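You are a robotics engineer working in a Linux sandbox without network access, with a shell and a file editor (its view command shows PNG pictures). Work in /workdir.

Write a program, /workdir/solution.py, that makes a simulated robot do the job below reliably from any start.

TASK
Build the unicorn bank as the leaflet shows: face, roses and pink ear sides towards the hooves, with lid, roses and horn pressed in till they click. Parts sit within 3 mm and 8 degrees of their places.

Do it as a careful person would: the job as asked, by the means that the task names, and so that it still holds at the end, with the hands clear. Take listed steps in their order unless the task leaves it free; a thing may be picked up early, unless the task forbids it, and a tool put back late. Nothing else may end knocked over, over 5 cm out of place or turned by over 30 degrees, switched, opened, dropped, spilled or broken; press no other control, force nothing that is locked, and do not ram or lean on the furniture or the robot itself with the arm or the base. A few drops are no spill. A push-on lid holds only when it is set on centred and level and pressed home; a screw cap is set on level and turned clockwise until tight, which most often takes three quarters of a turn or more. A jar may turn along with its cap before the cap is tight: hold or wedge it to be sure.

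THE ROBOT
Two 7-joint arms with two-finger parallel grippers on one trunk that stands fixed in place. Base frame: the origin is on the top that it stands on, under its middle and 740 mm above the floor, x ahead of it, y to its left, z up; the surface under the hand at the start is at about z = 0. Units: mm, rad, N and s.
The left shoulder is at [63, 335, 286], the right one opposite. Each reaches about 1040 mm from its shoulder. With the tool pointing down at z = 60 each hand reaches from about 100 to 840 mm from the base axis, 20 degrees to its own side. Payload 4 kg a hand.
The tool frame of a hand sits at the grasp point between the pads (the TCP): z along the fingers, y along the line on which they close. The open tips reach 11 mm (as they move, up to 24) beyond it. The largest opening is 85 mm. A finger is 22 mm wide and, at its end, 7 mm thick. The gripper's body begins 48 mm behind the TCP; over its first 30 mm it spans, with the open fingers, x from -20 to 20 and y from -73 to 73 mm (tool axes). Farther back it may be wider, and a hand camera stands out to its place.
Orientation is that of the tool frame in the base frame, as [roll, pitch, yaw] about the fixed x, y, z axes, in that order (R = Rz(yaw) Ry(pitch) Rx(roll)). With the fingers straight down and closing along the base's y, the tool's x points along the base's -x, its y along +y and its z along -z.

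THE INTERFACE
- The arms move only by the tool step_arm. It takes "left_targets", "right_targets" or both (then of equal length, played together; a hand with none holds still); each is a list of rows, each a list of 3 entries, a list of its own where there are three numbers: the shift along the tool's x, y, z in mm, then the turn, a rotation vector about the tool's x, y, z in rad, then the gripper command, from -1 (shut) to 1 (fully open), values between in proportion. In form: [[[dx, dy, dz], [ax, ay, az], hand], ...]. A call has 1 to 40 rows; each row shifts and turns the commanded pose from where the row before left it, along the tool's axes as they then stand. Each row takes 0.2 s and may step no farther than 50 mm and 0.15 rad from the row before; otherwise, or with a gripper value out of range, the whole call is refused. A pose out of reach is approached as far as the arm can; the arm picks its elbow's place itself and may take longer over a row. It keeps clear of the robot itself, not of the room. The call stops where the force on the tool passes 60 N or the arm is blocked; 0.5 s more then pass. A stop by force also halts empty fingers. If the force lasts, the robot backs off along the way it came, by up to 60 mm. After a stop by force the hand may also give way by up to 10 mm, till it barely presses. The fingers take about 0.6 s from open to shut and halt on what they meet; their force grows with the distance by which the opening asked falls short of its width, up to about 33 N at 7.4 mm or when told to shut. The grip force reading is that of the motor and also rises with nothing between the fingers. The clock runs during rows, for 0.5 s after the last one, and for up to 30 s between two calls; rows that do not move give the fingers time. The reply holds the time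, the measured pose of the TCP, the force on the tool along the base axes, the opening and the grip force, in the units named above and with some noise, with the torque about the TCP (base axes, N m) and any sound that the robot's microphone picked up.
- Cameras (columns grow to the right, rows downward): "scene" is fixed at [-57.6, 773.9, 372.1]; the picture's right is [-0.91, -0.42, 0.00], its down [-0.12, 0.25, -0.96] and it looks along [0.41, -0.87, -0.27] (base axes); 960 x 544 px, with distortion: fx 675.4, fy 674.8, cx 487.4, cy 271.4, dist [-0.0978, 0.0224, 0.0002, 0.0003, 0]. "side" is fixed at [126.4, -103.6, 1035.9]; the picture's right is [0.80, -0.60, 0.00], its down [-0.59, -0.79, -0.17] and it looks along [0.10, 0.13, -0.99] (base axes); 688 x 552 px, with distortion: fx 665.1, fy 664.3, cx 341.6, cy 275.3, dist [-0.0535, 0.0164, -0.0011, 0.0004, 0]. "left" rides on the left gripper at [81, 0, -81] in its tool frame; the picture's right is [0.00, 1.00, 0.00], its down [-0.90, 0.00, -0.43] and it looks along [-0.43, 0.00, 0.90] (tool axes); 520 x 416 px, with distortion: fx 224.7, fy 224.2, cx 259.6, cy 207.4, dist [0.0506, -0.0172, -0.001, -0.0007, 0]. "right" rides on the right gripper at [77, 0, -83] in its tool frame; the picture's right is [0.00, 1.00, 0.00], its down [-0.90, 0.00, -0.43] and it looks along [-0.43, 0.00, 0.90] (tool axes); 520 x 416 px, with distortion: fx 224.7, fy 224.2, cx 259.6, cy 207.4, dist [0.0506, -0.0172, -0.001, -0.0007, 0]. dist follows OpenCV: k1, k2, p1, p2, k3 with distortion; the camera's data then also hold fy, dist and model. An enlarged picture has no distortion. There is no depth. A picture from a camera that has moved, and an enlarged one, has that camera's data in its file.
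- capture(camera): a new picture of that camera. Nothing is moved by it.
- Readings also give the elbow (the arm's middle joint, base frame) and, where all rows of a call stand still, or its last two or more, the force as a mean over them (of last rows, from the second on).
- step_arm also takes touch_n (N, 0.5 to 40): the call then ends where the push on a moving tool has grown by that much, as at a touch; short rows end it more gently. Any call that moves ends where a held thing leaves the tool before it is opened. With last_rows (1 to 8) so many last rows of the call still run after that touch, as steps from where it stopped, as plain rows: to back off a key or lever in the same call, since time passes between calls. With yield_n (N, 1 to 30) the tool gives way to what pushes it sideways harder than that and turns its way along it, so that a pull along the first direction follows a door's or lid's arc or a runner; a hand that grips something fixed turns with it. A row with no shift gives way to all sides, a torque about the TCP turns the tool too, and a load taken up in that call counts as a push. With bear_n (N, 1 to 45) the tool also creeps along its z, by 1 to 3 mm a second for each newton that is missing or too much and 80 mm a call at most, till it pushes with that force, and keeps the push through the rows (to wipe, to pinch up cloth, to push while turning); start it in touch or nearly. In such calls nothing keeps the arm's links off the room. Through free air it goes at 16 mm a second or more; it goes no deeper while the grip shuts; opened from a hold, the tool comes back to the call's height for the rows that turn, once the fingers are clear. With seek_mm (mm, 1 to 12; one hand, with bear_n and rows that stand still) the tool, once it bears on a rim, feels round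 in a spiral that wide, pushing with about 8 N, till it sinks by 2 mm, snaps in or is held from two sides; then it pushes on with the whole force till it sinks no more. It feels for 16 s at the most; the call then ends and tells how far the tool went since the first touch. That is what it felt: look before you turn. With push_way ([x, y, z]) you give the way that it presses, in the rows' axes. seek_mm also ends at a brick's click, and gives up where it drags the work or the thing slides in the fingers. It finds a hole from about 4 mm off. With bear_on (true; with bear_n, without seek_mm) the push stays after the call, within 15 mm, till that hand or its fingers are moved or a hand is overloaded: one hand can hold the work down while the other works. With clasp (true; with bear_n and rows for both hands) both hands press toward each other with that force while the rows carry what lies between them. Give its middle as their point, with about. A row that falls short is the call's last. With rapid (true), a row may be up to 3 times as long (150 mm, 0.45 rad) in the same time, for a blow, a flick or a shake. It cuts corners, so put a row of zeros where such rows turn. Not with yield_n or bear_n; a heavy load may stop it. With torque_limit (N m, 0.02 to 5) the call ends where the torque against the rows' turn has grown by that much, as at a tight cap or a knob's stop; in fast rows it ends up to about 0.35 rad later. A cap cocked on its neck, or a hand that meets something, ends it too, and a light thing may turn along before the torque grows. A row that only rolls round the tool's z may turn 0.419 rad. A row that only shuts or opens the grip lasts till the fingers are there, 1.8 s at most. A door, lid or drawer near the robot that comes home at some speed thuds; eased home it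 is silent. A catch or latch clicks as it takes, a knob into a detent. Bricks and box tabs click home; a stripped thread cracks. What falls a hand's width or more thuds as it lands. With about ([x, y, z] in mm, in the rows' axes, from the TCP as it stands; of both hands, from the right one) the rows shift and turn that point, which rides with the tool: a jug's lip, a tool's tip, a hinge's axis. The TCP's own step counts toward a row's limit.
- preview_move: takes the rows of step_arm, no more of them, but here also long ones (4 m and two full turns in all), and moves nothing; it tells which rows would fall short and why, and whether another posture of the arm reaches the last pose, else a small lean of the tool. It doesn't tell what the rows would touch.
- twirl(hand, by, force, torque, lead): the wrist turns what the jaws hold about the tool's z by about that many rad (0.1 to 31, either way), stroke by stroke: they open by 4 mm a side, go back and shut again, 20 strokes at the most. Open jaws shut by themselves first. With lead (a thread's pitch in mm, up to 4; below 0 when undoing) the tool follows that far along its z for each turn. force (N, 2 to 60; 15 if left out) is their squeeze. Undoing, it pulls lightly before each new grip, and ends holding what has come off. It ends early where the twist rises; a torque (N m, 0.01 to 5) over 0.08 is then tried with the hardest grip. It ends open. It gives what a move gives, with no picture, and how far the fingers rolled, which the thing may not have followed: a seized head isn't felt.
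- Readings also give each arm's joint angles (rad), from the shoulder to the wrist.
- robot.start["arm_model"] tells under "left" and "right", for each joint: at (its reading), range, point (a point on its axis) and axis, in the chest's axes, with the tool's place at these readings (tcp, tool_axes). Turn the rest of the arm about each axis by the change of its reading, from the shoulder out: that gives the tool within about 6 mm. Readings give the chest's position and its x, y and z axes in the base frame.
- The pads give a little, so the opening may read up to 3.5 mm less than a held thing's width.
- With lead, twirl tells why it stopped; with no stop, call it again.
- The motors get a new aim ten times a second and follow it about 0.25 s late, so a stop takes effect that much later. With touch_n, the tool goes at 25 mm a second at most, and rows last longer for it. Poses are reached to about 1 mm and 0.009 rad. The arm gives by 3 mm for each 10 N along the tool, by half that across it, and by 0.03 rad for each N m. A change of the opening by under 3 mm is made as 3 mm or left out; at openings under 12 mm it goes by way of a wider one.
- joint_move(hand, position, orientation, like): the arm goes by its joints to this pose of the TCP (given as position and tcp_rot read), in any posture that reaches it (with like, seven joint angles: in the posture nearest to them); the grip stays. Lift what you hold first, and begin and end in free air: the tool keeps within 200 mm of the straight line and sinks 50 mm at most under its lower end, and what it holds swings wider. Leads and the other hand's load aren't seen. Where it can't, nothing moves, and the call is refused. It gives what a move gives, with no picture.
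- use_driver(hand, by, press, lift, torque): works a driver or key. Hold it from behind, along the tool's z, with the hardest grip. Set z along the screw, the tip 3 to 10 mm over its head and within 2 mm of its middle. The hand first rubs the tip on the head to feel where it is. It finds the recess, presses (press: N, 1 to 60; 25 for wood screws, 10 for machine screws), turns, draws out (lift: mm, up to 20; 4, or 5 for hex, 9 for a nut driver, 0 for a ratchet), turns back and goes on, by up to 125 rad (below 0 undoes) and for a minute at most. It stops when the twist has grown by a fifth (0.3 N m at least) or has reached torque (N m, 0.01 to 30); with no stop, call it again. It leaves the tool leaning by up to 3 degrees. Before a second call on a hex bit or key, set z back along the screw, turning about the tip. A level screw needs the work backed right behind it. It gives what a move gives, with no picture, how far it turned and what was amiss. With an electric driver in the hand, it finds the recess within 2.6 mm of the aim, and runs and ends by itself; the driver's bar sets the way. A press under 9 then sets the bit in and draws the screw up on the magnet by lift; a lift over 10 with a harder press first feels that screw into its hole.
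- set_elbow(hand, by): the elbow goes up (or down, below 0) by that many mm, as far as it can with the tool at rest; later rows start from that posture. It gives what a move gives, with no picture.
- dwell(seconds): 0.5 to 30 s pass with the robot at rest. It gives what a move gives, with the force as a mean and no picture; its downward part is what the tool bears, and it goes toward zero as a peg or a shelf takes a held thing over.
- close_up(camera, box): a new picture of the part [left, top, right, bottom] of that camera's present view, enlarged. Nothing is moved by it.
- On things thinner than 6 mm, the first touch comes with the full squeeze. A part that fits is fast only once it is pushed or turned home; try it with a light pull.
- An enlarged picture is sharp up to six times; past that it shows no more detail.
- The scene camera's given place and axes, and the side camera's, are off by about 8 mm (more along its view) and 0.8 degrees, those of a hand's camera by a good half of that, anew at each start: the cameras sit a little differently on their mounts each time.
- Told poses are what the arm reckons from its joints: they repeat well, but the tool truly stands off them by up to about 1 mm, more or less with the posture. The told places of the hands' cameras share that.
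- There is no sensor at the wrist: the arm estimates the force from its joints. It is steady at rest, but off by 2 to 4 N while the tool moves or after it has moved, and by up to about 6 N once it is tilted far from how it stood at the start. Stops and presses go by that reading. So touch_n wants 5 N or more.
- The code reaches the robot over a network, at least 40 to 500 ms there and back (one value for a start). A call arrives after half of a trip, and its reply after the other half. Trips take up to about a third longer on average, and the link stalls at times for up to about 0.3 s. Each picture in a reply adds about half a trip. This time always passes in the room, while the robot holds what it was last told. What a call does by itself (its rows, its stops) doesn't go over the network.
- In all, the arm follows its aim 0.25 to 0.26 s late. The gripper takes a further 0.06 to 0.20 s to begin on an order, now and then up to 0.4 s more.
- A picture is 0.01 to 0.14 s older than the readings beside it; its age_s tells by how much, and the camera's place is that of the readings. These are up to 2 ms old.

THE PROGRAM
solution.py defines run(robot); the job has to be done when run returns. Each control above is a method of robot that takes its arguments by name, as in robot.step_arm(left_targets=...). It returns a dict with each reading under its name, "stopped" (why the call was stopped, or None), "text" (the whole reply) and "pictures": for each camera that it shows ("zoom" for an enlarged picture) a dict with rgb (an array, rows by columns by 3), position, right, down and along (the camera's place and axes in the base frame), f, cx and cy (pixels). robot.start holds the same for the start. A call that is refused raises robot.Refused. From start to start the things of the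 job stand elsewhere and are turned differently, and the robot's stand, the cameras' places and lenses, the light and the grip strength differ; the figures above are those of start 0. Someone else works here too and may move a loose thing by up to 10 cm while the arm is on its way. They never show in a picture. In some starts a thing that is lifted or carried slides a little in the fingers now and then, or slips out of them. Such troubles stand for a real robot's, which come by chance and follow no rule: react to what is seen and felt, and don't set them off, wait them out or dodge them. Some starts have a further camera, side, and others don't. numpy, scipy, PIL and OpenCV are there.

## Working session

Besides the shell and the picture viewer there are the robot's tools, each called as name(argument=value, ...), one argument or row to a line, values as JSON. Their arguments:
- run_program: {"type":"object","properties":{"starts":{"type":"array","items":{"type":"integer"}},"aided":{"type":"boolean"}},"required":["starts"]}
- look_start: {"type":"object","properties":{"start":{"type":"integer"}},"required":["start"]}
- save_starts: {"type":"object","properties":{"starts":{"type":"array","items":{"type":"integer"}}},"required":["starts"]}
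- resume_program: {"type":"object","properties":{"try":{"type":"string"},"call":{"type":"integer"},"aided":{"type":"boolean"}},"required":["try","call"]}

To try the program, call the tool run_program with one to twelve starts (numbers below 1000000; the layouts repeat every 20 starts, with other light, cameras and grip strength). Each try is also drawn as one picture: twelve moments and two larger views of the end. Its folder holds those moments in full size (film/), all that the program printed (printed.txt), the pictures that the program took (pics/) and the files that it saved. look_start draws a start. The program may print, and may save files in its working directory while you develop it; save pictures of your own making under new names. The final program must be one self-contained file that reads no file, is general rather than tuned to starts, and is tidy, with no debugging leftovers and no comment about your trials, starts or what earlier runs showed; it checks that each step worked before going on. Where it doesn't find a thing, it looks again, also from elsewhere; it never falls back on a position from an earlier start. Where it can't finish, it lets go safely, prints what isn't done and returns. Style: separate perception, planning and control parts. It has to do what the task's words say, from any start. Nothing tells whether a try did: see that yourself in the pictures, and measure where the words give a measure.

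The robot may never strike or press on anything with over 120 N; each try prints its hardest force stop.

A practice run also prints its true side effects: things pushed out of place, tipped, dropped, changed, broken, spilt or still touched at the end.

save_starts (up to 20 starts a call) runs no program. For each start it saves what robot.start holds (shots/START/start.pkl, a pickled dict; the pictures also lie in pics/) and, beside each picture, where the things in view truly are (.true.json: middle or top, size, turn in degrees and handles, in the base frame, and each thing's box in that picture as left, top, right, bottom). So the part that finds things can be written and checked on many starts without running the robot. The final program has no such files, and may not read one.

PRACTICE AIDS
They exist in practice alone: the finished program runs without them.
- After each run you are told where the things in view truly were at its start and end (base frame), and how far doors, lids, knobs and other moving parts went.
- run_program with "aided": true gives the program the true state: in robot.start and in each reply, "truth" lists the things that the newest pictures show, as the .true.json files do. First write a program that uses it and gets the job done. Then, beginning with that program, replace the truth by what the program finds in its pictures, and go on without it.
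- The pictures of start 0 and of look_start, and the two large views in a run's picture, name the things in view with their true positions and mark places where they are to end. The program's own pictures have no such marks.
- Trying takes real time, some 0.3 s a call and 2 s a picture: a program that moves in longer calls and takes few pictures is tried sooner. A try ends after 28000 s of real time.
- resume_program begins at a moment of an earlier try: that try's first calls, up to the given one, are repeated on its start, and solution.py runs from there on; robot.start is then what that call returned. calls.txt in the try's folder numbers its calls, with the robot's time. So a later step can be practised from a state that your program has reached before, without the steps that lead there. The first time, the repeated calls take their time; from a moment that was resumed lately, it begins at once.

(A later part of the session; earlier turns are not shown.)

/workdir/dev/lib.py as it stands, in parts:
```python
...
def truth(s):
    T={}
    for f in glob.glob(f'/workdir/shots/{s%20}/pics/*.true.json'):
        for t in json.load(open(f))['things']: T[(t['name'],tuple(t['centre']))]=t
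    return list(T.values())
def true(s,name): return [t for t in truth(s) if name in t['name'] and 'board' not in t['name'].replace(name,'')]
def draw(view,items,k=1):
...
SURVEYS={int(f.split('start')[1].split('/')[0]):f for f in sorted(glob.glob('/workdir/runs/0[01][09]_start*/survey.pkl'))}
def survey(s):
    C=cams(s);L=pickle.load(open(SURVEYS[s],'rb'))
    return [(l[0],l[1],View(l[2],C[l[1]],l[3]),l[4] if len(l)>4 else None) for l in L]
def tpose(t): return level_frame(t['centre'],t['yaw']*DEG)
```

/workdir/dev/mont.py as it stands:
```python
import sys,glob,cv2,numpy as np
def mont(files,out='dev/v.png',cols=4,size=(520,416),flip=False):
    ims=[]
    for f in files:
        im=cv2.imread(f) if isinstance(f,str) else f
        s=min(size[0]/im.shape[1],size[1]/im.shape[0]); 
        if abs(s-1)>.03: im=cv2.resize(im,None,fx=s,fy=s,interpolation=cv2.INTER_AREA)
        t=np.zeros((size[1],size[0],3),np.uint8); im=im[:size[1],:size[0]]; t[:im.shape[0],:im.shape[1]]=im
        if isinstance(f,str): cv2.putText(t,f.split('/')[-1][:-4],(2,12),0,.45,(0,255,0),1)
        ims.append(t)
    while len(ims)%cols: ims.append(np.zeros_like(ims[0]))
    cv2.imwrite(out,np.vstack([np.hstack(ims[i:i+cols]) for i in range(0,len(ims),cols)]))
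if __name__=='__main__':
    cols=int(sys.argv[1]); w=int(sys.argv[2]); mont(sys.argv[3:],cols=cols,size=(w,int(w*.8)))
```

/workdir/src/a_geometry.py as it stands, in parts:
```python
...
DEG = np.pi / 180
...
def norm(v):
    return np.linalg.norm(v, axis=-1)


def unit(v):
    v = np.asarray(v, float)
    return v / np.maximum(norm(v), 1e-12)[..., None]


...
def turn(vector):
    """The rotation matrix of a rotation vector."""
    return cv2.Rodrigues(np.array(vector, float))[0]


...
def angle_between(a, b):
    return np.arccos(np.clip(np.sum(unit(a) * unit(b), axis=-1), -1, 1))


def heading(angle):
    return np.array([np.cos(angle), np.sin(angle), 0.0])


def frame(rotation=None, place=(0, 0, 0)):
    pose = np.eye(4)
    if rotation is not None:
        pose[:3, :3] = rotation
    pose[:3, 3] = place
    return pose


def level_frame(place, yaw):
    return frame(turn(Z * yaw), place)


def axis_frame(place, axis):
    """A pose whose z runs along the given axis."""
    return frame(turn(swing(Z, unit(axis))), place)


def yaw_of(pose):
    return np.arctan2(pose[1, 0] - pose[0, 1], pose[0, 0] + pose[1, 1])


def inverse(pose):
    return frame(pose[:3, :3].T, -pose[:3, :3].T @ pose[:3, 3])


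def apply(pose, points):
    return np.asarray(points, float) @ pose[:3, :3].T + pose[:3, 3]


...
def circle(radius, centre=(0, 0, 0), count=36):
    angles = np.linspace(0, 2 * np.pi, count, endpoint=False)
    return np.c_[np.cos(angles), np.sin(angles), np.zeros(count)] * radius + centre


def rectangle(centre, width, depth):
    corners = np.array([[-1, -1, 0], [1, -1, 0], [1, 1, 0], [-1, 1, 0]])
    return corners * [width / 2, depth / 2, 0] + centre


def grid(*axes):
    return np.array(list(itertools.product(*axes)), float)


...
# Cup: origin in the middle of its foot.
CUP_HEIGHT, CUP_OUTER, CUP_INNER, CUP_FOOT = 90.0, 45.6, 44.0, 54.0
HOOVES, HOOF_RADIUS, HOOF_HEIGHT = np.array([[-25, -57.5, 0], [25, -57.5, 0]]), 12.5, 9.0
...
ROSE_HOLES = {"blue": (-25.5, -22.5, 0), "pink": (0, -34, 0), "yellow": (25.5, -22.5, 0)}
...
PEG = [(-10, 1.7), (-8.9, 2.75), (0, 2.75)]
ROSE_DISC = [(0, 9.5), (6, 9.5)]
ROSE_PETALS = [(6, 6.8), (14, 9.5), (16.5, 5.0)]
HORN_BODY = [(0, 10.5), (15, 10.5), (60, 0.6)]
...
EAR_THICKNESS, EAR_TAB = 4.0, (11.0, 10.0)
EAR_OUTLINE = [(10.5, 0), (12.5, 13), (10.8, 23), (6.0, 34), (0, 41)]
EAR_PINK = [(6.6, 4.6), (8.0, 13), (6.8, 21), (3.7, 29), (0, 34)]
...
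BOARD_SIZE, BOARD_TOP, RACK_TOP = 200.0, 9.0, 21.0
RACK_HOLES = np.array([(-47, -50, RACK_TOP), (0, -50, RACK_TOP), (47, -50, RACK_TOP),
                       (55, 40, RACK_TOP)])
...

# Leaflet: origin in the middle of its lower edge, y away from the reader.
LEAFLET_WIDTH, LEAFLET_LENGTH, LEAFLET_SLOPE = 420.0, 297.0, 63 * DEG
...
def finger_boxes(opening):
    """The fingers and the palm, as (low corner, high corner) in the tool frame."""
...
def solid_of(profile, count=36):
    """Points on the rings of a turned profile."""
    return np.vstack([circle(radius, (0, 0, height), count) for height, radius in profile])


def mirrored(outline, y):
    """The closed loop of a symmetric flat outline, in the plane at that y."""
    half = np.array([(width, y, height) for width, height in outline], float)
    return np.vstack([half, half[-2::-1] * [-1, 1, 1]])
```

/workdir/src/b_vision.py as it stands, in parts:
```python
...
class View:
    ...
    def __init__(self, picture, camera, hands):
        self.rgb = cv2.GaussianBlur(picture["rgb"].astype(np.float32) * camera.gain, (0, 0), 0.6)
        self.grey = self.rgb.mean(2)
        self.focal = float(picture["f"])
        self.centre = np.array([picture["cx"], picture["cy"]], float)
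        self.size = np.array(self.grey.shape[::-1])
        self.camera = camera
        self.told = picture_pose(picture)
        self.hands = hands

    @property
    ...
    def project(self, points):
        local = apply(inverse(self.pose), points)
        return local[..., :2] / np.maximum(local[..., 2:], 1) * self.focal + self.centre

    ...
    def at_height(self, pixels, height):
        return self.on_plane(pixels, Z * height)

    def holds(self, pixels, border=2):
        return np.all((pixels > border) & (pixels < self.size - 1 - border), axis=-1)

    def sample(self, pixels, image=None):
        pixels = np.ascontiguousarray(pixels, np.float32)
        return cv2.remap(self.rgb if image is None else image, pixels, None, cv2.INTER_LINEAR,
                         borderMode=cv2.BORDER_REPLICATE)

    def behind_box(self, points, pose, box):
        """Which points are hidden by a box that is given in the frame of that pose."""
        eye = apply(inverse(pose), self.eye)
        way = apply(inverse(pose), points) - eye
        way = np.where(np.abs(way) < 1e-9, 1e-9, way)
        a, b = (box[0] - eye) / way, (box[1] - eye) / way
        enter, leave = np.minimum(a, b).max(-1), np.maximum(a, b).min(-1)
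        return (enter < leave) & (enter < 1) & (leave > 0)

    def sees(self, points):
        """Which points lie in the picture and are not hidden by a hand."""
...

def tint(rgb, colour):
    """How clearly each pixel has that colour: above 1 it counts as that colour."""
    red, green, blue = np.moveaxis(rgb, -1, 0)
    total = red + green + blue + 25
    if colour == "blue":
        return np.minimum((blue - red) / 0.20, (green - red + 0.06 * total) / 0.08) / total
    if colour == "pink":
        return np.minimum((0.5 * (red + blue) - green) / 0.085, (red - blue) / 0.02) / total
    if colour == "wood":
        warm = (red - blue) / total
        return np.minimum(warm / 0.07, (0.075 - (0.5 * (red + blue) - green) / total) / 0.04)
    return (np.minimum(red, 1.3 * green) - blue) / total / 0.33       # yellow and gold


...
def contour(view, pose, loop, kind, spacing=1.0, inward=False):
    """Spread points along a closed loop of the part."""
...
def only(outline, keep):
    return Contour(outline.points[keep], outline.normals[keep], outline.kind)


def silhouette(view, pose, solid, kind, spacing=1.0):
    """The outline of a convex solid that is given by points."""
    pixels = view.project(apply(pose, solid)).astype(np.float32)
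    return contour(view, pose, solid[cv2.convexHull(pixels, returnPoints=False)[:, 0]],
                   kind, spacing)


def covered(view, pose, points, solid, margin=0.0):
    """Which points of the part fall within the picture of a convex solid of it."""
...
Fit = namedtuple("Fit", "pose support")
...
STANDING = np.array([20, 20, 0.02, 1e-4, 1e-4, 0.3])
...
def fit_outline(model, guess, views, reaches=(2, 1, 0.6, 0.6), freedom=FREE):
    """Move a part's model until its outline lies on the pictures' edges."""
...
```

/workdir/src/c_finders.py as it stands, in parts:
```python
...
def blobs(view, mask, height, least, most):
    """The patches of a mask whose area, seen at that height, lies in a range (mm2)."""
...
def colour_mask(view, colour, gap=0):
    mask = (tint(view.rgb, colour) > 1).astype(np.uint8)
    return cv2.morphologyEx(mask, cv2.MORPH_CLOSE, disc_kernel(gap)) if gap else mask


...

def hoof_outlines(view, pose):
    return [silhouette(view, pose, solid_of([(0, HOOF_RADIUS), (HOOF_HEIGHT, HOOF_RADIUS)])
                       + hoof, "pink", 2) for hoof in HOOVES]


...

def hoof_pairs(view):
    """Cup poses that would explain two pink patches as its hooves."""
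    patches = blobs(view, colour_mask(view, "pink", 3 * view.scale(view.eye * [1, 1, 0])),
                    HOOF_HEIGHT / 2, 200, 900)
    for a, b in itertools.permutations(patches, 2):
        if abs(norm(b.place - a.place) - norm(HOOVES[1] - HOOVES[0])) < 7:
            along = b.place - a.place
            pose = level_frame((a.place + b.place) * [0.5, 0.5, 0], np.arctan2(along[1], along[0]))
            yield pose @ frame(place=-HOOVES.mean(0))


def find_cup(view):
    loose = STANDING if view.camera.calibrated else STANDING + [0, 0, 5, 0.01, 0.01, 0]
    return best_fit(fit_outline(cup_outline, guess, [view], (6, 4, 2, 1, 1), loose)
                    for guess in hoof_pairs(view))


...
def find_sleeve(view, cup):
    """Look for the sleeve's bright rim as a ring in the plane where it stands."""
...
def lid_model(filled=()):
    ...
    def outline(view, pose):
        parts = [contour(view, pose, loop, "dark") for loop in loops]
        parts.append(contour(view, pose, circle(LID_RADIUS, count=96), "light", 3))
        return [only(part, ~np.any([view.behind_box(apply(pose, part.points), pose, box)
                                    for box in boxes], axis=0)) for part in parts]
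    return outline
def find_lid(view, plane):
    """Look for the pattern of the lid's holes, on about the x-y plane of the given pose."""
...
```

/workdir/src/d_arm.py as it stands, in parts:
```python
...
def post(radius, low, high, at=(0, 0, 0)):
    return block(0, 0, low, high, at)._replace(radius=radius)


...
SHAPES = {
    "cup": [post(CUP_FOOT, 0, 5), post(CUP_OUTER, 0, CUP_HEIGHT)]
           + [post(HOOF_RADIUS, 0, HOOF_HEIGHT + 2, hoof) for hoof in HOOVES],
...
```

View /workdir/dev/v.png

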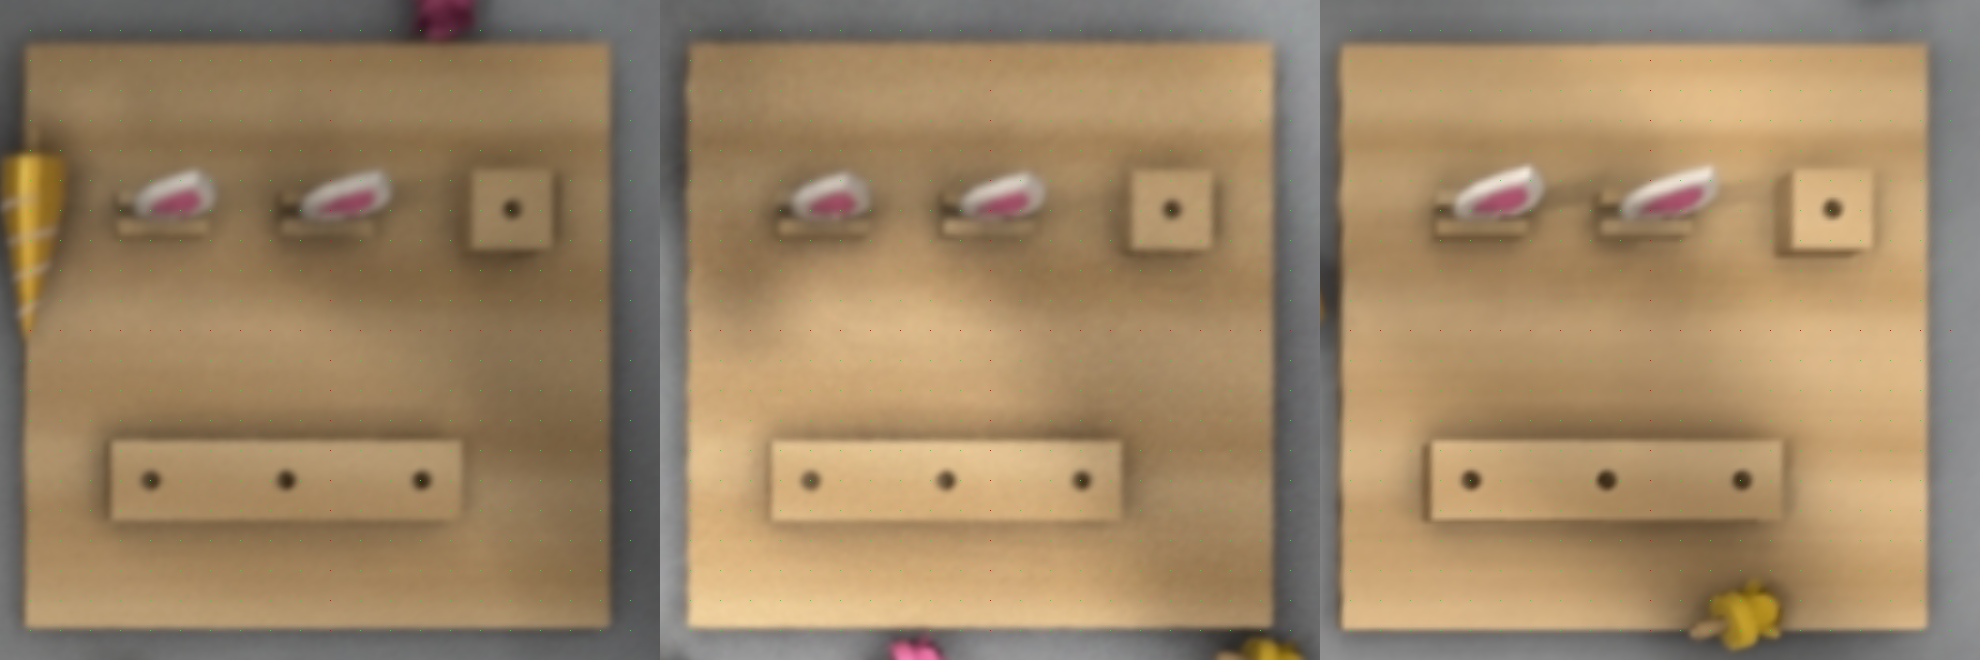

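```bash
cd /workdir && python3 - <<'EOF'
s=open('src/a_geometry.py').read()
a=s.index('RACK_HOLES = ');b=s.index('# Leaflet: origin')
s=s[:a]+'''RACK_HOLES = np.array([(-60, -50, 0), (-15, -50, 0), (30, -50, 0), (60, 40, 0)]) + Z * RACK_TOP
EAR_STANDS = {"left ear": np.array([-55, 40, 19.0]), "right ear": np.array([0, 40, 19.0])}
RACK_BLOCKS = [((118, 28), (-15, -50, 0)), ((28, 28), (60, 40, 0)),
               ((30, 17), (0, 40, 0)), ((30, 17), (-55, 40, 0))]

'''+s[b:]
s=s.replace("CUP_HEIGHT, CUP_OUTER, CUP_INNER, CUP_FOOT = 90.0, 45.6, 44.0, 54.0","CUP_HEIGHT, CUP_OUTER, CUP_INNER, CUP_FOOT, FOOT_HEIGHT = 90.0, 45.6, 44.0, 54.0, 4.0")
open('src/a_geometry.py','w').write(s)

s=open('src/c_finders.py').read()
a=s.index('def hoof_outlines');b=s.index('def hoof_pairs')
s=s[:a]+'''HOOF_SOLIDS = [solid_of([(0, HOOF_RADIUS), (HOOF_HEIGHT, HOOF_RADIUS)]) + hoof for hoof in HOOVES]
FOOT_SOLID = solid_of([(0, CUP_FOOT), (FOOT_HEIGHT, CUP_FOOT)], 96)


def foot_outline(view, pose):
    foot = silhouette(view, pose, FOOT_SOLID, "light", 3)
    hidden = np.any([covered(view, pose, foot.points, hoof, 2) for hoof in HOOF_SOLIDS], axis=0)
    return [only(foot, ~hidden)] + [silhouette(view, pose, hoof, "pink", 2) for hoof in HOOF_SOLIDS]


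'''+s[b:]
s=s.replace("fit_outline(cup_outline, guess","fit_outline(foot_outline, guess")
s+='''

# ---- roses and horn ------------------------------------------------------------------

def peg_outlines(view, pose, colour, body, rims, cover):
    """The outline of a coloured, turned body on a wooden peg; cover hides a part of it."""
    eye, peg_solid = apply(inverse(pose), view.eye), solid_of(PEG, 24)
    peg = silhouette(view, pose, peg_solid, "wood", 0.7)
    peg = only(peg, peg.points[:, 2] < -0.7)
    outer = silhouette(view, pose, body, colour, 0.7)
    if eye[2] < 0:
        outer = only(outer, ~covered(view, pose, outer.points, peg_solid, 0.7))
    else:
        peg = only(peg, ~covered(view, pose, peg.points, body, 0.7))
    if cover is not None:
        outer = only(outer, ~covered(view, pose, outer.points, cover, 1.0))
        peg = peg if eye[2] < 0 else only(peg, ~covered(view, pose, peg.points, cover, 1.0))
    outlines, rise = [outer, peg], unit(eye)[2]
    for (height, radius), (least, most) in rims:
        if least < rise < most:
            rim = contour(view, pose, circle(radius, Z * height, 48), "any", 1.2)
            outlines.append(only(rim, rim.points[:, :2] @ unit(eye[:2]) > 0.35 * radius))
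    return outlines


DISC_SOLID, PETAL_SOLID, HORN_SOLID = (solid_of(profile, 48)
                                       for profile in (ROSE_DISC, ROSE_PETALS, HORN_BODY))


def peg_model(name):
    if name == "horn":
        return lambda view, pose: peg_outlines(view, pose, "yellow", HORN_SOLID,
                                               [(HORN_BODY[0], (-0.95, -0.1))], None)
    rims = [(ROSE_DISC[0], (-0.95, -0.1)), (ROSE_DISC[1], (-0.3, 0.45))]
    return lambda view, pose: peg_outlines(view, pose, name, DISC_SOLID, rims, PETAL_SOLID)


def overlap(view, pose, solids, mask):
    """How well a mask agrees with the picture of some convex solids (1 at best)."""
    drawn = np.zeros(mask.shape, np.uint8)
    for solid in solids:
        hull = cv2.convexHull(view.project(apply(pose, solid)).astype(np.float32))
        cv2.fillConvexPoly(drawn, np.rint(hull).astype(np.int32), 1)
    return (mask & (drawn > 0)).sum() / max((mask | (drawn > 0)).sum(), 1)


def long_axis(view, blob, height):
    """The blob's length, and its direction from its broad end to its narrow one."""
    points = view.at_height(np.argwhere(blob.mask)[:, ::-1], height)
    points -= points.mean(0)
    way = np.linalg.eigh(points.T @ points)[1][:, -1]
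    along = points @ way
    return np.ptp(along), way * np.sign(np.mean(along ** 3))


def peg_blobs(view, name):
    """The patches that have the colour and size of that rose or of the horn."""
    colour = "yellow" if name == "horn" else name
    scale = view.scale(view.at_height(view.size / 2, 0))
    mask = colour_mask(view, colour, (3 if colour == "yellow" else 1.5) * scale)
    found = blobs(view, mask, 14, *((350, 1600) if name == "horn" else (150, 620)))
    return [blob for blob in found if (long_axis(view, blob, 14)[0] > 38) == (name == "horn")]


def fit_peg_part(view, name, blob):
    """The pose of the rose or horn that best explains a patch of its colour."""
    if name == "horn":
        way = long_axis(view, blob, 14)[1]
        axes = [turn(Z * yaw) @ way + Z * rise for yaw in (-0.1, 0, 0.1) for rise in (-0.2, 0.15)]
        solids, middle = [HORN_SOLID], 21.0
    else:
        axes = [heading(yaw * DEG) + Z * rise for rise, step in ((0.05, 15), (1, 30))
                for yaw in range(0, 360, step)] + [Z, -Z]
        solids, middle = [DISC_SOLID, PETAL_SOLID], 7.5
    model, freedom = peg_model(name), np.array([4, 4, 4, 0.1, 0.1, 0.1])
    place = view.at_height(blob.pixel, 14)
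    fits = [Fit(axis_frame(place - middle * unit(axis), axis), 0) for axis in axes]
    for reaches, kept in (((2.5, 1.8, 1.2), 6), ((2, 1.2, 0.8, 0.6), 1)):
        fits = [fit_outline(model, fit.pose, [view], reaches, freedom) for fit in fits]
        fits.sort(key=lambda fit: -fit.support * overlap(view, fit.pose, solids, blob.mask) ** 2)
        fits = fits[:kept]
    return fits[0]


# ---- ears ----------------------------------------------------------------------------

EAR_SOLID = np.vstack([mirrored(EAR_OUTLINE, side * EAR_THICKNESS / 2) for side in (-1, 1)])
TAB_SOLID = grid(np.array([-0.5, 0.5]) * EAR_TAB[0], np.array([-0.5, 0.5]) * EAR_THICKNESS,
                 (-EAR_TAB[1], 0))


def ear_model(lowest):
    """The outline of an ear that is hidden below that height of its own."""
    def outline(view, pose):
        parts = [silhouette(view, pose, EAR_SOLID, "any"), silhouette(view, pose, TAB_SOLID, "any")]
        parts = [only(part, ~covered(view, pose, part.points, other, 0.7))
                 for part, other in zip(parts, (TAB_SOLID, EAR_SOLID))]
        if unit(apply(inverse(pose), view.eye))[1] < -0.15:
            parts.append(contour(view, pose, mirrored(EAR_PINK, -EAR_THICKNESS / 2), "pink"))
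        return [only(part, part.points[:, 2] > lowest) for part in parts]
    return outline


# ---- boards and leaflet --------------------------------------------------------------

MAP_STEP = 3.0
MAP = np.dstack([*np.meshgrid(np.arange(-150, 850, MAP_STEP), np.arange(-600, 750, MAP_STEP),
                              indexing="ij"), np.zeros((334, 450))])


def map_of(view, height):
    """A view's colours on a map of the table at that height, and where it has any."""
    points = MAP + Z * height
    return view.sample(view.project(points)), view.sees(points)


def best_box(evidence, size, yaws):
    """The level pose of the box that holds the most evidence on the map, and its mean."""
    best = (-np.inf, None)
    for yaw in yaws:
        warp = cv2.getRotationMatrix2D(np.array(evidence.shape[::-1]) / 2, -yaw / DEG, 1)
        turned = cv2.warpAffine(evidence.astype(np.float32), warp, evidence.shape[::-1])
        means = cv2.blur(turned, tuple(int(side / MAP_STEP) | 1 for side in size[::-1]),
                         borderType=cv2.BORDER_CONSTANT)
        _, mean, _, spot = cv2.minMaxLoc(means)
        column, row = cv2.invertAffineTransform(warp) @ [*spot, 1]
        if mean > best[0]:
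            best = mean, level_frame(MAP[0, 0] + MAP_STEP * np.array([row, column, 0]), yaw)
    return best[::-1]


def board_outline(view, pose):
    return [contour(view, pose, rectangle(Z * BOARD_TOP, BOARD_SIZE, BOARD_SIZE), "wood", 5)]


def hole_contrast(views, board):
    """How dark the places are where this board would have its rack holes."""
    contrasts = []
    for view in views:
        near = apply(board, RACK_HOLES[:, None] + grid(range(-8, 9, 2), range(-8, 9, 2), (0,)))
        grey = view.sample(view.project(near), view.grey)
        seen = view.sees(near).all(1) & (np.median(tint(view.sample(view.project(near)), "wood"),
                                                   axis=1) > 1)
        contrasts.append(seen * (1 - grey.min(1) / np.median(grey, axis=1)))
    return np.median(np.max(contrasts, axis=0))


def find_boards(views):
    """The poses of the plain board and of the one with the racks, by name."""
    wood, bare = np.zeros((2, *MAP.shape[:2]), bool)
    for view in views:
        colours, seen = map_of(view, BOARD_TOP)
        wood |= seen & (tint(colours, "wood") > 1.2)
        bare |= seen & (np.ptp(colours, axis=2) < 0.2 * colours.max(2))
    evidence, boards = np.where(wood, 1.0, -0.4 * bare), []
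    for _ in range(2):
        guess, mean = best_box(evidence, (BOARD_SIZE, BOARD_SIZE), np.arange(-45, 45, 3) * DEG)
        if mean > 0.25:
            boards.append(fit_outline(board_outline, guess, views, (12, 8, 5, 3), STANDING).pose)
            evidence[np.abs(apply(inverse(guess), MAP)).max(2) < BOARD_SIZE / 2 + 10] = -1
    turned = [(board @ level_frame((0, 0, 0), quarter * np.pi / 2), index)
              for index, board in enumerate(boards) for quarter in range(4)]
    contrasts = [hole_contrast(views, board) for board, _ in turned]
    if max(contrasts, default=0) < 0.2:
        return {}
    rack, index = turned[np.argmax(contrasts)]
    return {"rack": rack, **{"board": board for board in boards[:index] + boards[index + 1:]}}


def find_leaflet(views):
    """The pose of the leaflet's lower edge: a long step from the table to white, or None."""
    edge = np.zeros(MAP.shape[:2], bool)
    for view in views:
        colours, seen = map_of(view, 0)
        near, far = np.roll(colours, 2, 0), np.roll(colours, -1, 0)
        edge |= (np.roll(seen, 2, 0) & np.roll(seen, -1, 0) & (far.min(2) > 1.15 * near.max(2))
                 & (near.min(2) > 30) & (MAP[..., 0] < 660))
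    pose, mean = best_box(edge, (6, LEAFLET_WIDTH), np.arange(-30, 30.5) * DEG)
    return pose @ level_frame((0, 0, 0), -np.pi / 2) if mean > 0.4 else None
'''
open('src/c_finders.py','w').write(s)
s=open('src/d_arm.py').read()
s=s.replace("post(CUP_FOOT, 0, 5)","post(CUP_FOOT, 0, FOOT_HEIGHT)")
open('src/d_arm.py','w').write(s)
EOF
cat > dev/t6.py <<'EOF'
from lib import *
import time
for s in SURVEYS:
    S=survey(s);V=[v for n,h,v,c in S if n=='tile'];t=time.time()
    B=find_boards(V);L=find_leaflet(V);print('---',s,round(time.time()-t,1))
    for k,n in(('rack','second'),('board','first')):
        T=[t for t in truth(s) if n in t['name']][0]
        print(k,(B[k][:2,3]-T['centre'][:2]).round() if k in B else None,round((yaw_of(B[k])/DEG-T['yaw']),1),end=' ')
    T=true(s,'leaflet')[0];E=tpose(T)@frame(place=(0,-96,0));print('leaf',None if L is None else (apply(inverse(E),L[:3,3])[:2].round(),round(yaw_of(L)/DEG-T['yaw'])))
    T=true(s,'cup')[0];E=tpose(T)@frame(place=(0,8,0));print('cup',[(round(f.support,2),int(norm(f.pose[:2,3]-E[:2,3]))) for f in map(find_cup,V) if f.support])
    c=frame(place=E[:3,3])
    for n,fn in(('lid',lambda v:find_lid(v,frame(place=(0,0,20)))),('sleeve',lambda v:find_sleeve(v,c))):
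        T=true(s,n)[0];print(n,[(round(f.support,2),int(norm(f.pose[:2,3]-T['centre'][:2]))) for f in map(fn,V) if f.support>.3],end=' ')
    print(round(time.time()-t,1))
EOF
python3 dev/t6.py
```

```text
--- 0 9.1
rack [-4.  2.] -0.2 board [-5. -1.] 90.0 leaf (array([-6.,  8.]), 0)
cup [(np.float64(0.79), 2), (np.float64(0.73), 6), (np.float64(0.81), 5), (np.float64(0.88), 5), (np.float64(0.92), 5)]
lid [(np.float64(1.0), 5), (np.float64(1.0), 4), (np.float64(0.81), 2)] sleeve [(np.float64(1.0), 5), (np.float64(0.99), 5), (np.float64(0.97), 4), (np.float64(0.88), 4)] 10.6
--- 1 6.6
rack [-6.  6.] -0.0 board [ 1. -1.] 90.2 leaf (array([ -3., -10.]), 0)
cup [(np.float64(0.77), 8), (np.float64(0.71), 3), (np.float64(0.86), 1), (np.float64(0.95), 8), (np.float64(0.92), 8)]
lid [(np.float64(1.0), 1), (np.float64(1.0), 1), (np.float64(0.98), 8)] sleeve [(np.float64(0.42), 542), (np.float64(0.98), 4), (np.float64(0.99), 5), (np.float64(1.0), 9)] 8.3
--- 12 6.0
rack [-5.  0.] -0.1 board [-0. -3.] 89.8 leaf (array([ 4., -7.]), 0)
cup [(np.float64(0.82), 5), (np.float64(0.79), 7), (np.float64(0.89), 5), (np.float64(0.95), 6), (np.float64(0.94), 6)]
lid [(np.float64(1.0), 6), (np.float64(1.0), 5), (np.float64(1.0), 5), (np.float64(0.96), 4)] sleeve [(np.float64(0.36), 528), (np.float64(1.0), 4), (np.float64(1.0), 4), (np.float64(1.0), 5)] 7.3
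--- 16 5.6
rack [-3.  3.] -0.2 board [-3. -3.] 89.6 leaf (array([0., 1.]), 0)
cup [(np.float64(0.77), 2), (np.float64(0.71), 7), (np.float64(0.82), 4), (np.float64(0.95), 2), (np.float64(0.98), 2)]
lid [(np.float64(1.0), 3), (np.float64(1.0), 3), (np.float64(1.0), 2), (np.float64(0.89), 3)] sleeve [(np.float64(0.99), 2), (np.float64(0.99), 4), (np.float64(0.88), 9)] 6.9
--- 18 5.4
rack [ 1. -3.] 0.1 board [ 1. -0.] 90.5 leaf (array([2., 3.]), 0)
cup [(np.float64(0.76), 3), (np.float64(0.8), 0), (np.float64(0.89), 0), (np.float64(0.2), 310), (np.float64(0.91), 3)]
lid [(np.float64(0.95), 1), (np.float64(0.89), 1), (np.float64(0.92), 4)] sleeve [(np.float64(0.47), 164), (np.float64(0.96), 9), (np.float64(0.91), 7), (np.float64(0.92), 8), (np.float64(0.99), 10)] 6.8
--- 2 6.0
rack [-1. -3.] -0.2 board [ 2. -3.] 90.6 leaf (array([2., 4.]), 0)
cup [(np.float64(0.76), 1), (np.float64(0.78), 6), (np.float64(0.93), 4), (np.float64(0.95), 4), (np.float64(0.23), 274), (np.float64(0.83), 2)]
lid [(np.float64(0.99), 5), (np.float64(1.0), 4), (np.float64(1.0), 1)] sleeve [(np.float64(0.99), 6), (np.float64(0.99), 6), (np.float64(1.0), 5), (np.float64(0.39), 513), (np.float64(0.41), 512)] 8.0
--- 4 6.7
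rack [1. 1.] -0.1 board [ 3. -3.] 89.8 leaf (array([2., 6.]), 0)
cup [(np.float64(0.73), 1), (np.float64(0.78), 3), (np.float64(0.87), 3), (np.float64(0.93), 1), (np.float64(0.93), 1)]
lid [(np.float64(0.86), 7), (np.float64(1.0), 1), (np.float64(0.99), 4), (np.float64(0.96), 5), (np.float64(0.85), 0)] sleeve [(np.float64(0.98), 4), (np.float64(0.97), 4), (np.float64(1.0), 9), (np.float64(0.93), 7)] 8.7
--- 7 6.9
rack [-0.  1.] -0.2 board [-2.  1.] 89.9 leaf (array([-4.,  0.]), 0)
cup [(np.float64(0.8), 1), (np.float64(0.67), 3), (np.float64(0.8), 2), (np.float64(0.98), 1), (np.float64(0.99), 1)]
lid [(np.float64(1.0), 2), (np.float64(0.99), 1), (np.float64(0.96), 1), (np.float64(1.0), 0)] sleeve [(np.float64(1.0), 2), (np.float64(1.0), 3), (np.float64(1.0), 2)] 8.9
--- 9 7.6
rack [ 8. -4.] -0.0 board [ 1. -5.] 90.1 leaf (array([8., 8.]), 1)
cup [(np.float64(0.74), 8), (np.float64(0.73), 4), (np.float64(0.84), 5), (np.float64(0.85), 8)]
lid [(np.float64(0.86), 10), (np.float64(1.0), 4), (np.float64(0.99), 4), (np.float64(0.99), 4), (np.float64(0.87), 5)] sleeve [(np.float64(0.97), 8), (np.float64(0.98), 8), (np.float64(0.98), 10), (np.float64(0.67), 4)] 9.5
```

```bash
cd /workdir && python3 - <<'EOF'
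s=open('src/b_vision.py').read()
a=s.index('    def behind_box');b=s.index('def tint')
s=s[:a]+'''    def behind(self, points, pose, boxes):
        """Which points are hidden by one of some boxes, given in the frame of that pose."""
        eye = apply(inverse(pose), self.eye)
        way = (apply(inverse(pose), points) - eye)[..., None, :]
        way = np.where(np.abs(way) < 1e-9, 1e-9, way)
        boxes = np.array(boxes)
        a, b = (boxes[:, 0] - eye) / way, (boxes[:, 1] - eye) / way
        enter, leave = np.minimum(a, b).max(-1), np.maximum(a, b).min(-1)
        return ((enter < leave) & (enter < 1) & (leave > 0)).any(-1)

    def may_show(self, pose, box):
        pixels = self.project(apply(pose, grid(*np.transpose(box))))
        return np.all((pixels.max(0) > 0) & (pixels.min(0) < self.size))

    def sees(self, points):
        """Which points lie in the picture and are not hidden by a hand."""
        seen = self.holds(self.project(points))
        for tool, boxes in self.hands:
            seen[seen] = ~self.behind(points[seen], tool, boxes)
        return seen


'''+s[b:]
s=s.replace('''        self.hands = hands
''','''        self.hands = []
        for tool, opening in hands:
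            boxes = [box + [[-0.5], [0.5]] for box in finger_boxes(opening)
                     if self.may_show(tool, box)]
            self.hands += [(tool, boxes)] if boxes else []
''')
open('src/b_vision.py','w').write(s)
s=open('src/c_finders.py').read()
s=s.replace('''        return [only(part, ~np.any([view.behind_box(apply(pose, part.points), pose, box)
                                    for box in boxes], axis=0)) for part in parts]''','''        return [only(part, ~view.behind(apply(pose, part.points), pose, boxes)) for part in parts]''')
open('src/c_finders.py','w').write(s)
EOF
cat > dev/t7.py <<'EOF'
from lib import *
import time
ims=[]
for s in SURVEYS:
    t=time.time();find_boards([v for n,h,v,c in survey(s) if n=='tile']);print('---',s,round(time.time()-t,1))
    for n,h,v,c in survey(s):
        if 'peg' not in n: continue
        T=[t for t in truth(s) if t['centre']==list(c)][0];t=time.time();res=[]
        for name in (['horn'] if 'horn' in n else ROSE_HOLES):
            for b in peg_blobs(v,name):
                if norm(b.place-c)<25: res.append((name,fit_peg_part(v,name,b),b))
        if not res: print(n,c,'NONE');ims.append(draw(v,[]));continue
        for name,f,b in res:
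            cc=apply(f.pose,Z*(25 if name=='horn' else 3.5))
            print(name,h,'tilt',T['tilt'],round(angle_between(f.pose[:3,2],Z)/DEG),'hd',round(np.arctan2(f.pose[1,2],f.pose[0,2])/DEG),(cc-c).round(),round(f.support,2),round(b.area),round(time.time()-t,1))
            im=draw(v,[(peg_model(name),f.pose)]);u=v.project(cc).astype(int);r=int((45 if name=='horn' else 22)*v.scale(cc))
            ims.append(cv2.resize(cv2.getRectSubPix(im,(2*r,2*r),(float(u[0]),float(u[1]))),(200,200)))
mont(ims,cols=10,size=(200,200))
EOF
python3 dev/t7.py
```

```text
--- 0 0.8
blue right tilt 86 89 hd 173 [-1.  1.  4.] 0.86 336 0.4
pink right tilt 86 88 hd 166 [-0.  3.  2.] 0.85 350 0.4
yellow right tilt 85 85 hd 72 [-4.  9.  1.] 0.53 243 0.5
yellow right tilt 85 87 hd 71 [-7.  3.  4.] 0.64 283 0.5
peg horn (334.0, -111.0, 17.0) NONE
--- 1 0.8
blue right tilt 86 87 hd -110 [ -7.   4. -11.] 0.69 244 0.4
pink right tilt 86 88 hd -75 [ -6.   4. -18.] 0.65 264 0.6
yellow right tilt 86 88 hd -84 [ -7.   5. -11.] 0.57 231 0.7
peg horn (217.0, -248.0, 14.0) NONE
yellow right tilt 86 83 hd -83 [-7.  7.  3.] 0.61 158 0.7
--- 12 1.0
blue right tilt 86 91 hd 92 [-8. -0. -7.] 0.62 255 0.6
pink right tilt 86 87 hd -118 [-5. -2. -9.] 0.61 291 0.7
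yellow right tilt 86 92 hd -73 [-4. -1. -9.] 0.59 237 0.6
peg horn (351.0, -132.0, 8.0) NONE
pink right tilt 86 83 hd -118 [-6. -1. -6.] 0.62 264 0.7
peg horn (351.0, -132.0, 8.0) NONE
--- 16 0.8
pink right tilt 86 85 hd -163 [ 2.  2. -6.] 0.68 255 0.5
yellow right tilt 86 83 hd 75 [  4.   4. -11.] 0.73 219 0.6
peg horn (438.0, -199.0, 13.0) NONE
blue left tilt 86 83 hd -44 [-2. -5. -0.] 0.74 260 0.6
pink right tilt 86 83 hd -164 [2. 7. 3.] 0.56 256 0.5
yellow right tilt 86 87 hd 75 [ 2.  3. -9.] 0.69 220 0.4
peg horn (438.0, -199.0, 13.0) NONE
--- 18 0.9
pink right tilt 86 86 hd 109 [ 0.  1. -7.] 0.66 272 0.6
yellow right tilt 86 85 hd -15 [ 2. -4.  1.] 0.85 237 0.5
peg horn (221.0, -225.0, 17.0) NONE
blue left tilt 86 89 hd -161 [ 3. -3. -8.] 0.73 301 0.5
blue right tilt 86 90 hd -163 [ 4. -3. -6.] 0.78 318 0.5
pink right tilt 86 89 hd 109 [ 1. -3. -4.] 0.71 323 0.5
--- 2 0.9
blue right tilt 86 88 hd -164 [ 0. -1. -9.] 0.81 308 0.5
yellow right tilt 86 92 hd -79 [ 0. -1. -8.] 0.66 226 0.5
pink left tilt 86 87 hd 129 [ 2. -6. -1.] 0.67 300 0.6
horn left tilt 85 85 hd -59 [ 5. -5. -2.] 0.52 529 0.2
blue right tilt 86 86 hd -164 [  0.  -6. -11.] 0.74 289 0.5
pink right tilt 86 84 hd 128 [-2. -1. -5.] 0.81 264 0.5
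horn right tilt 85 85 hd -60 [ 1. -2. -8.] 0.58 510 0.2
--- 4 0.9
blue right tilt 86 85 hd 3 [3. 3. 1.] 0.95 277 0.5
yellow right tilt 86 86 hd 79 [ 5.  6. -5.] 0.79 227 0.5
peg horn (255.0, -329.0, 12.0) NONE
pink left tilt 180 178 hd 176 [ 2. -4.  2.] 0.89 308 0.4
blue right tilt 86 85 hd 4 [5. 1. 1.] 0.87 271 0.4
yellow right tilt 86 88 hd 78 [ 5. -0. -4.] 0.79 237 0.4
--- 7 0.8
yellow right tilt 86 83 hd 18 [ 2.  1. -4.] 0.77 260 0.5
horn right tilt 87 88 hd 57 [  1.   0. -10.] 0.56 525 0.2
blue left tilt 86 87 hd -58 [ 1.  3. -7.] 0.71 227 0.5
pink left tilt 86 89 hd 147 [ 2.  3. -9.] 0.9 338 0.4
pink right tilt 86 88 hd 147 [ 1.  3. -6.] 0.78 318 0.4
--- 9 1.0
blue right tilt 86 90 hd -174 [ 9. -2. -1.] 0.8 321 0.5
pink right tilt 86 89 hd -74 [ 8. -4. -6.] 0.73 322 0.5
yellow right tilt 86 89 hd -96 [10. -5. -3.] 0.54 166 0.4
blue right tilt 86 90 hd -173 [13. -4. -6.] 0.87 325 0.5
pink right tilt 86 83 hd -73 [ 8. -7. -5.] 0.71 272 0.5
peg horn (155.0, -78.0, 8.0) NONE
```

View /workdir/dev/v.png

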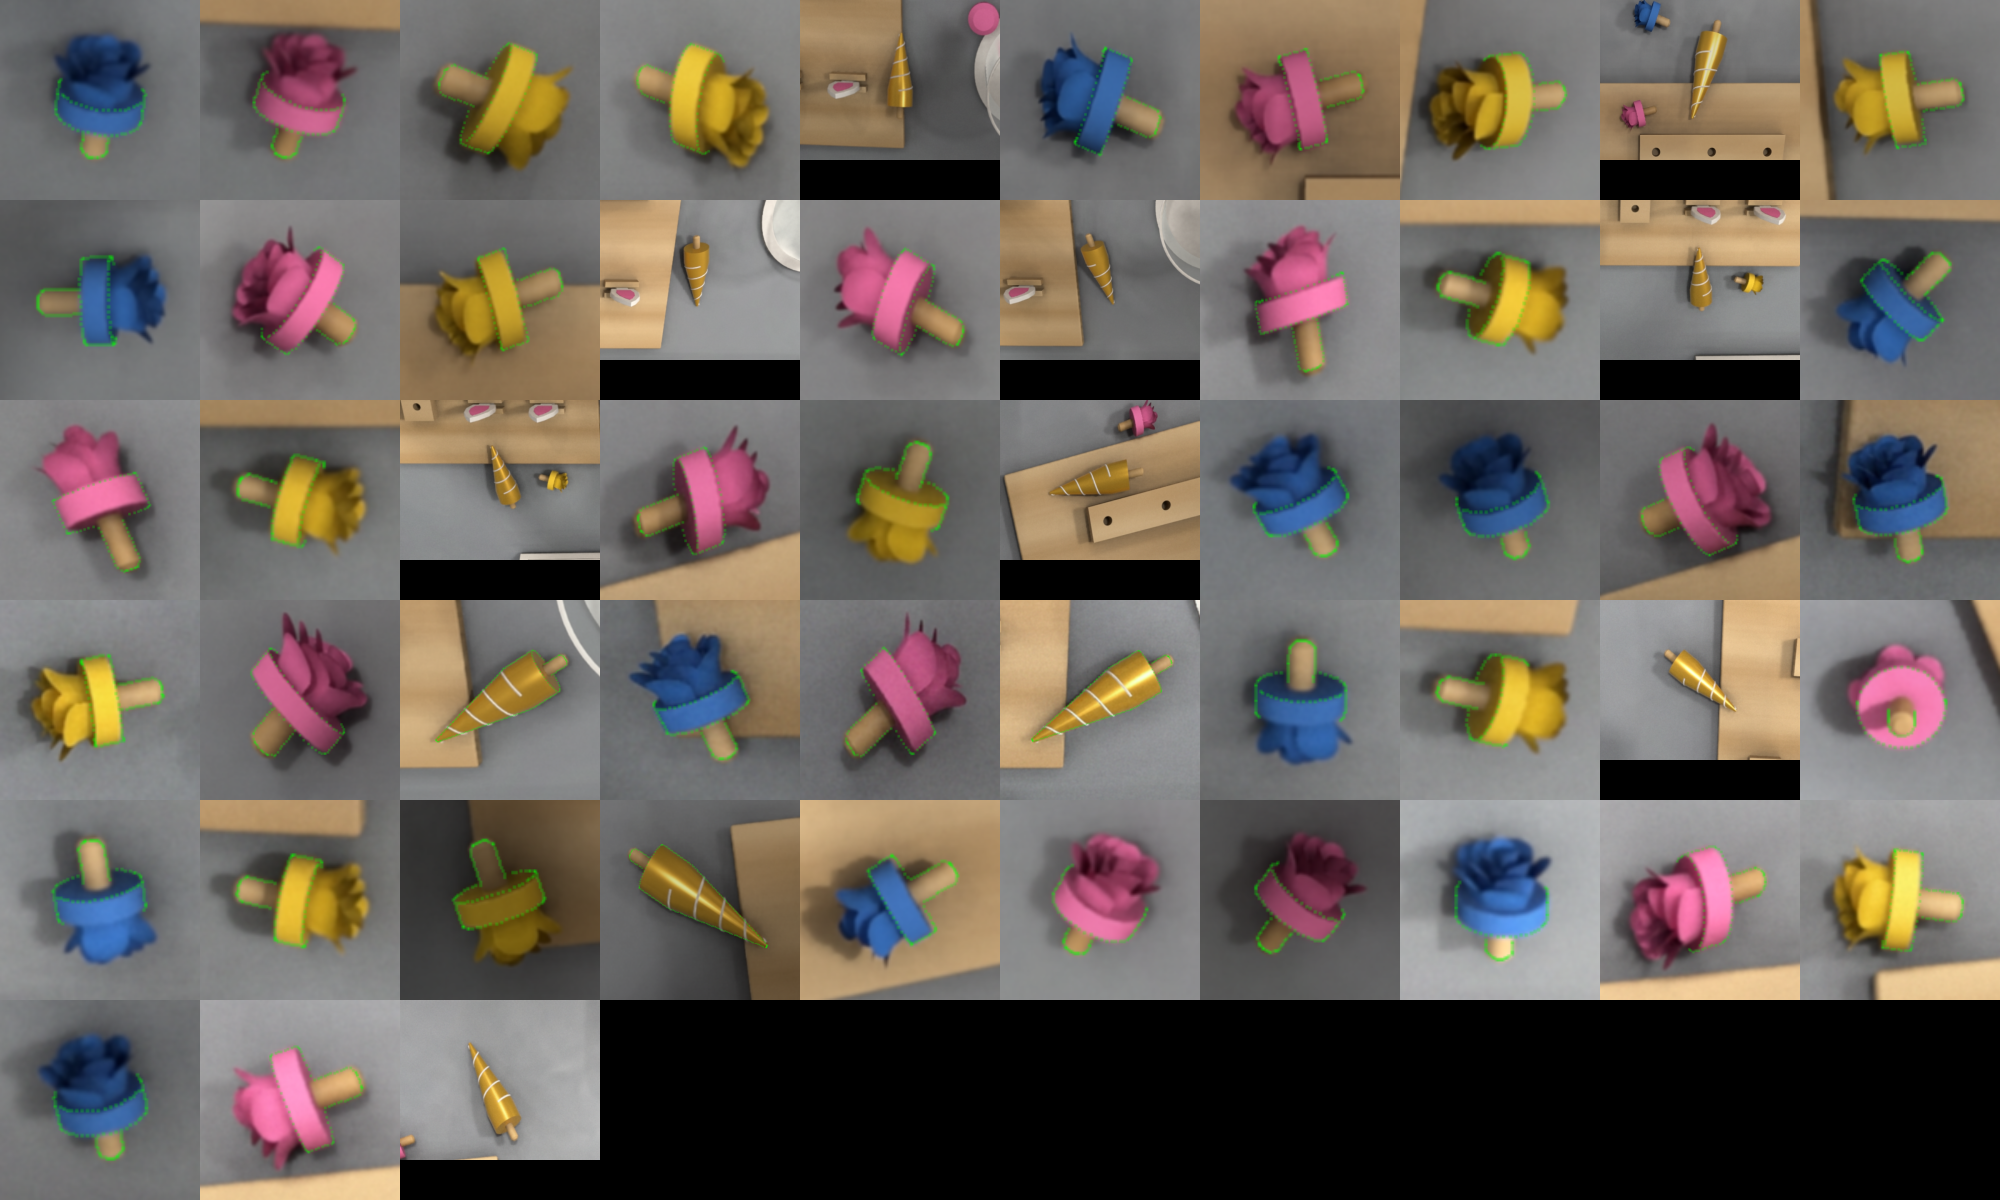

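```bash
cd /workdir && cat > dev/t8.py <<'EOF'
from lib import *
f=lambda c:(c[...,0]-c[...,2])/(c[...,0]+c[...,2]+16)
g=lambda c:(c[...,1]-c[...,2])/(c[...,0]-c[...,2]+5)
for s in SURVEYS:
    S=survey(s);B=find_boards([v for n,h,v,c in S if n=='tile']);c=true(s,'horn')[0]['centre']
    for k in (1,4):
        h,v=[(h,v) for n,h,v,_ in S if n=='tile'][k]
        W=apply(B['rack'],grid(np.arange(-90,90,.7),np.arange(-90,25,.7),(15,)));W=W[v.sees(W)&(norm(W-c)>45)]
        for t in true(s,'rose'): W=W[norm(W-t['centre'])>30]
        if not len(W): continue
        w=v.sample(v.project(W[:30000])[None])[0]
        P=grid(np.arange(-20,20,1),np.arange(-20,20,1),(0,))+c;p=v.sample(v.project(P)[None])[0];o=np.argsort(-f(p))
        print(s,h,'wood',np.percentile(f(w),[1,50,99,99.9]),'g',np.median(g(w)).round(2),'horn',f(p)[o[[20,150,300,400]]],np.median(g(p[o[:300]])).round(2))
EOF
python3 dev/t8.py
```

```text
0 right wood [0.2   0.235 0.259 0.312] g 0.53 horn [0.617 0.537 0.421 0.361] 0.62
0 left wood [0.215 0.259 0.316 0.42 ] g 0.52 horn [0.572 0.518 0.435 0.385] 0.64
1 right wood [0.197 0.235 0.263 0.312] g 0.53 horn [0.542 0.428 0.31  0.257] 0.63
1 left wood [0.2   0.233 0.301 0.344] g 0.54 horn [0.586 0.563 0.521 0.493] 0.64
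12 right wood [0.206 0.239 0.26  0.298] g 0.52 horn [0.592 0.504 0.377 0.299] 0.62
12 left wood [0.213 0.251 0.319 0.393] g 0.52 horn [0.576 0.558 0.533 0.5  ] 0.65
16 right wood [0.206 0.238 0.26  0.33 ] g 0.53 horn [0.555 0.501 0.411 0.341] 0.64
16 left wood [0.212 0.251 0.294 0.358] g 0.52 horn [0.585 0.547 0.509 0.474] 0.64
18 right wood [0.206 0.241 0.268 0.419] g 0.52 horn [0.603 0.566 0.542 0.489] 0.65
18 left wood [0.204 0.241 0.286 0.378] g 0.53 horn [0.69  0.548 0.483 0.377] 0.62
2 right wood [0.187 0.231 0.266 0.477] g 0.52 horn [0.587 0.541 0.463 0.405] 0.64
2 left wood [0.202 0.243 0.281 0.365] g 0.53 horn [0.568 0.544 0.495 0.446] 0.64
4 right wood [0.191 0.234 0.264 0.327] g 0.54 horn [0.564 0.513 0.422 0.366] 0.65
4 left wood [0.2   0.243 0.293 0.371] g 0.53 horn [0.567 0.539 0.5   0.448] 0.65
7 right wood [0.209 0.247 0.295 0.383] g 0.52 horn [0.588 0.558 0.507 0.455] 0.64
7 left wood [0.213 0.257 0.325 0.419] g 0.52 horn [0.583 0.534 0.47  0.277] 0.63
9 right wood [0.184 0.232 0.252 0.319] g 0.54 horn [0.557 0.493 0.403 0.328] 0.65
9 left wood [0.193 0.243 0.295 0.38 ] g 0.54 horn [0.555 0.524 0.459 0.374] 0.65
```

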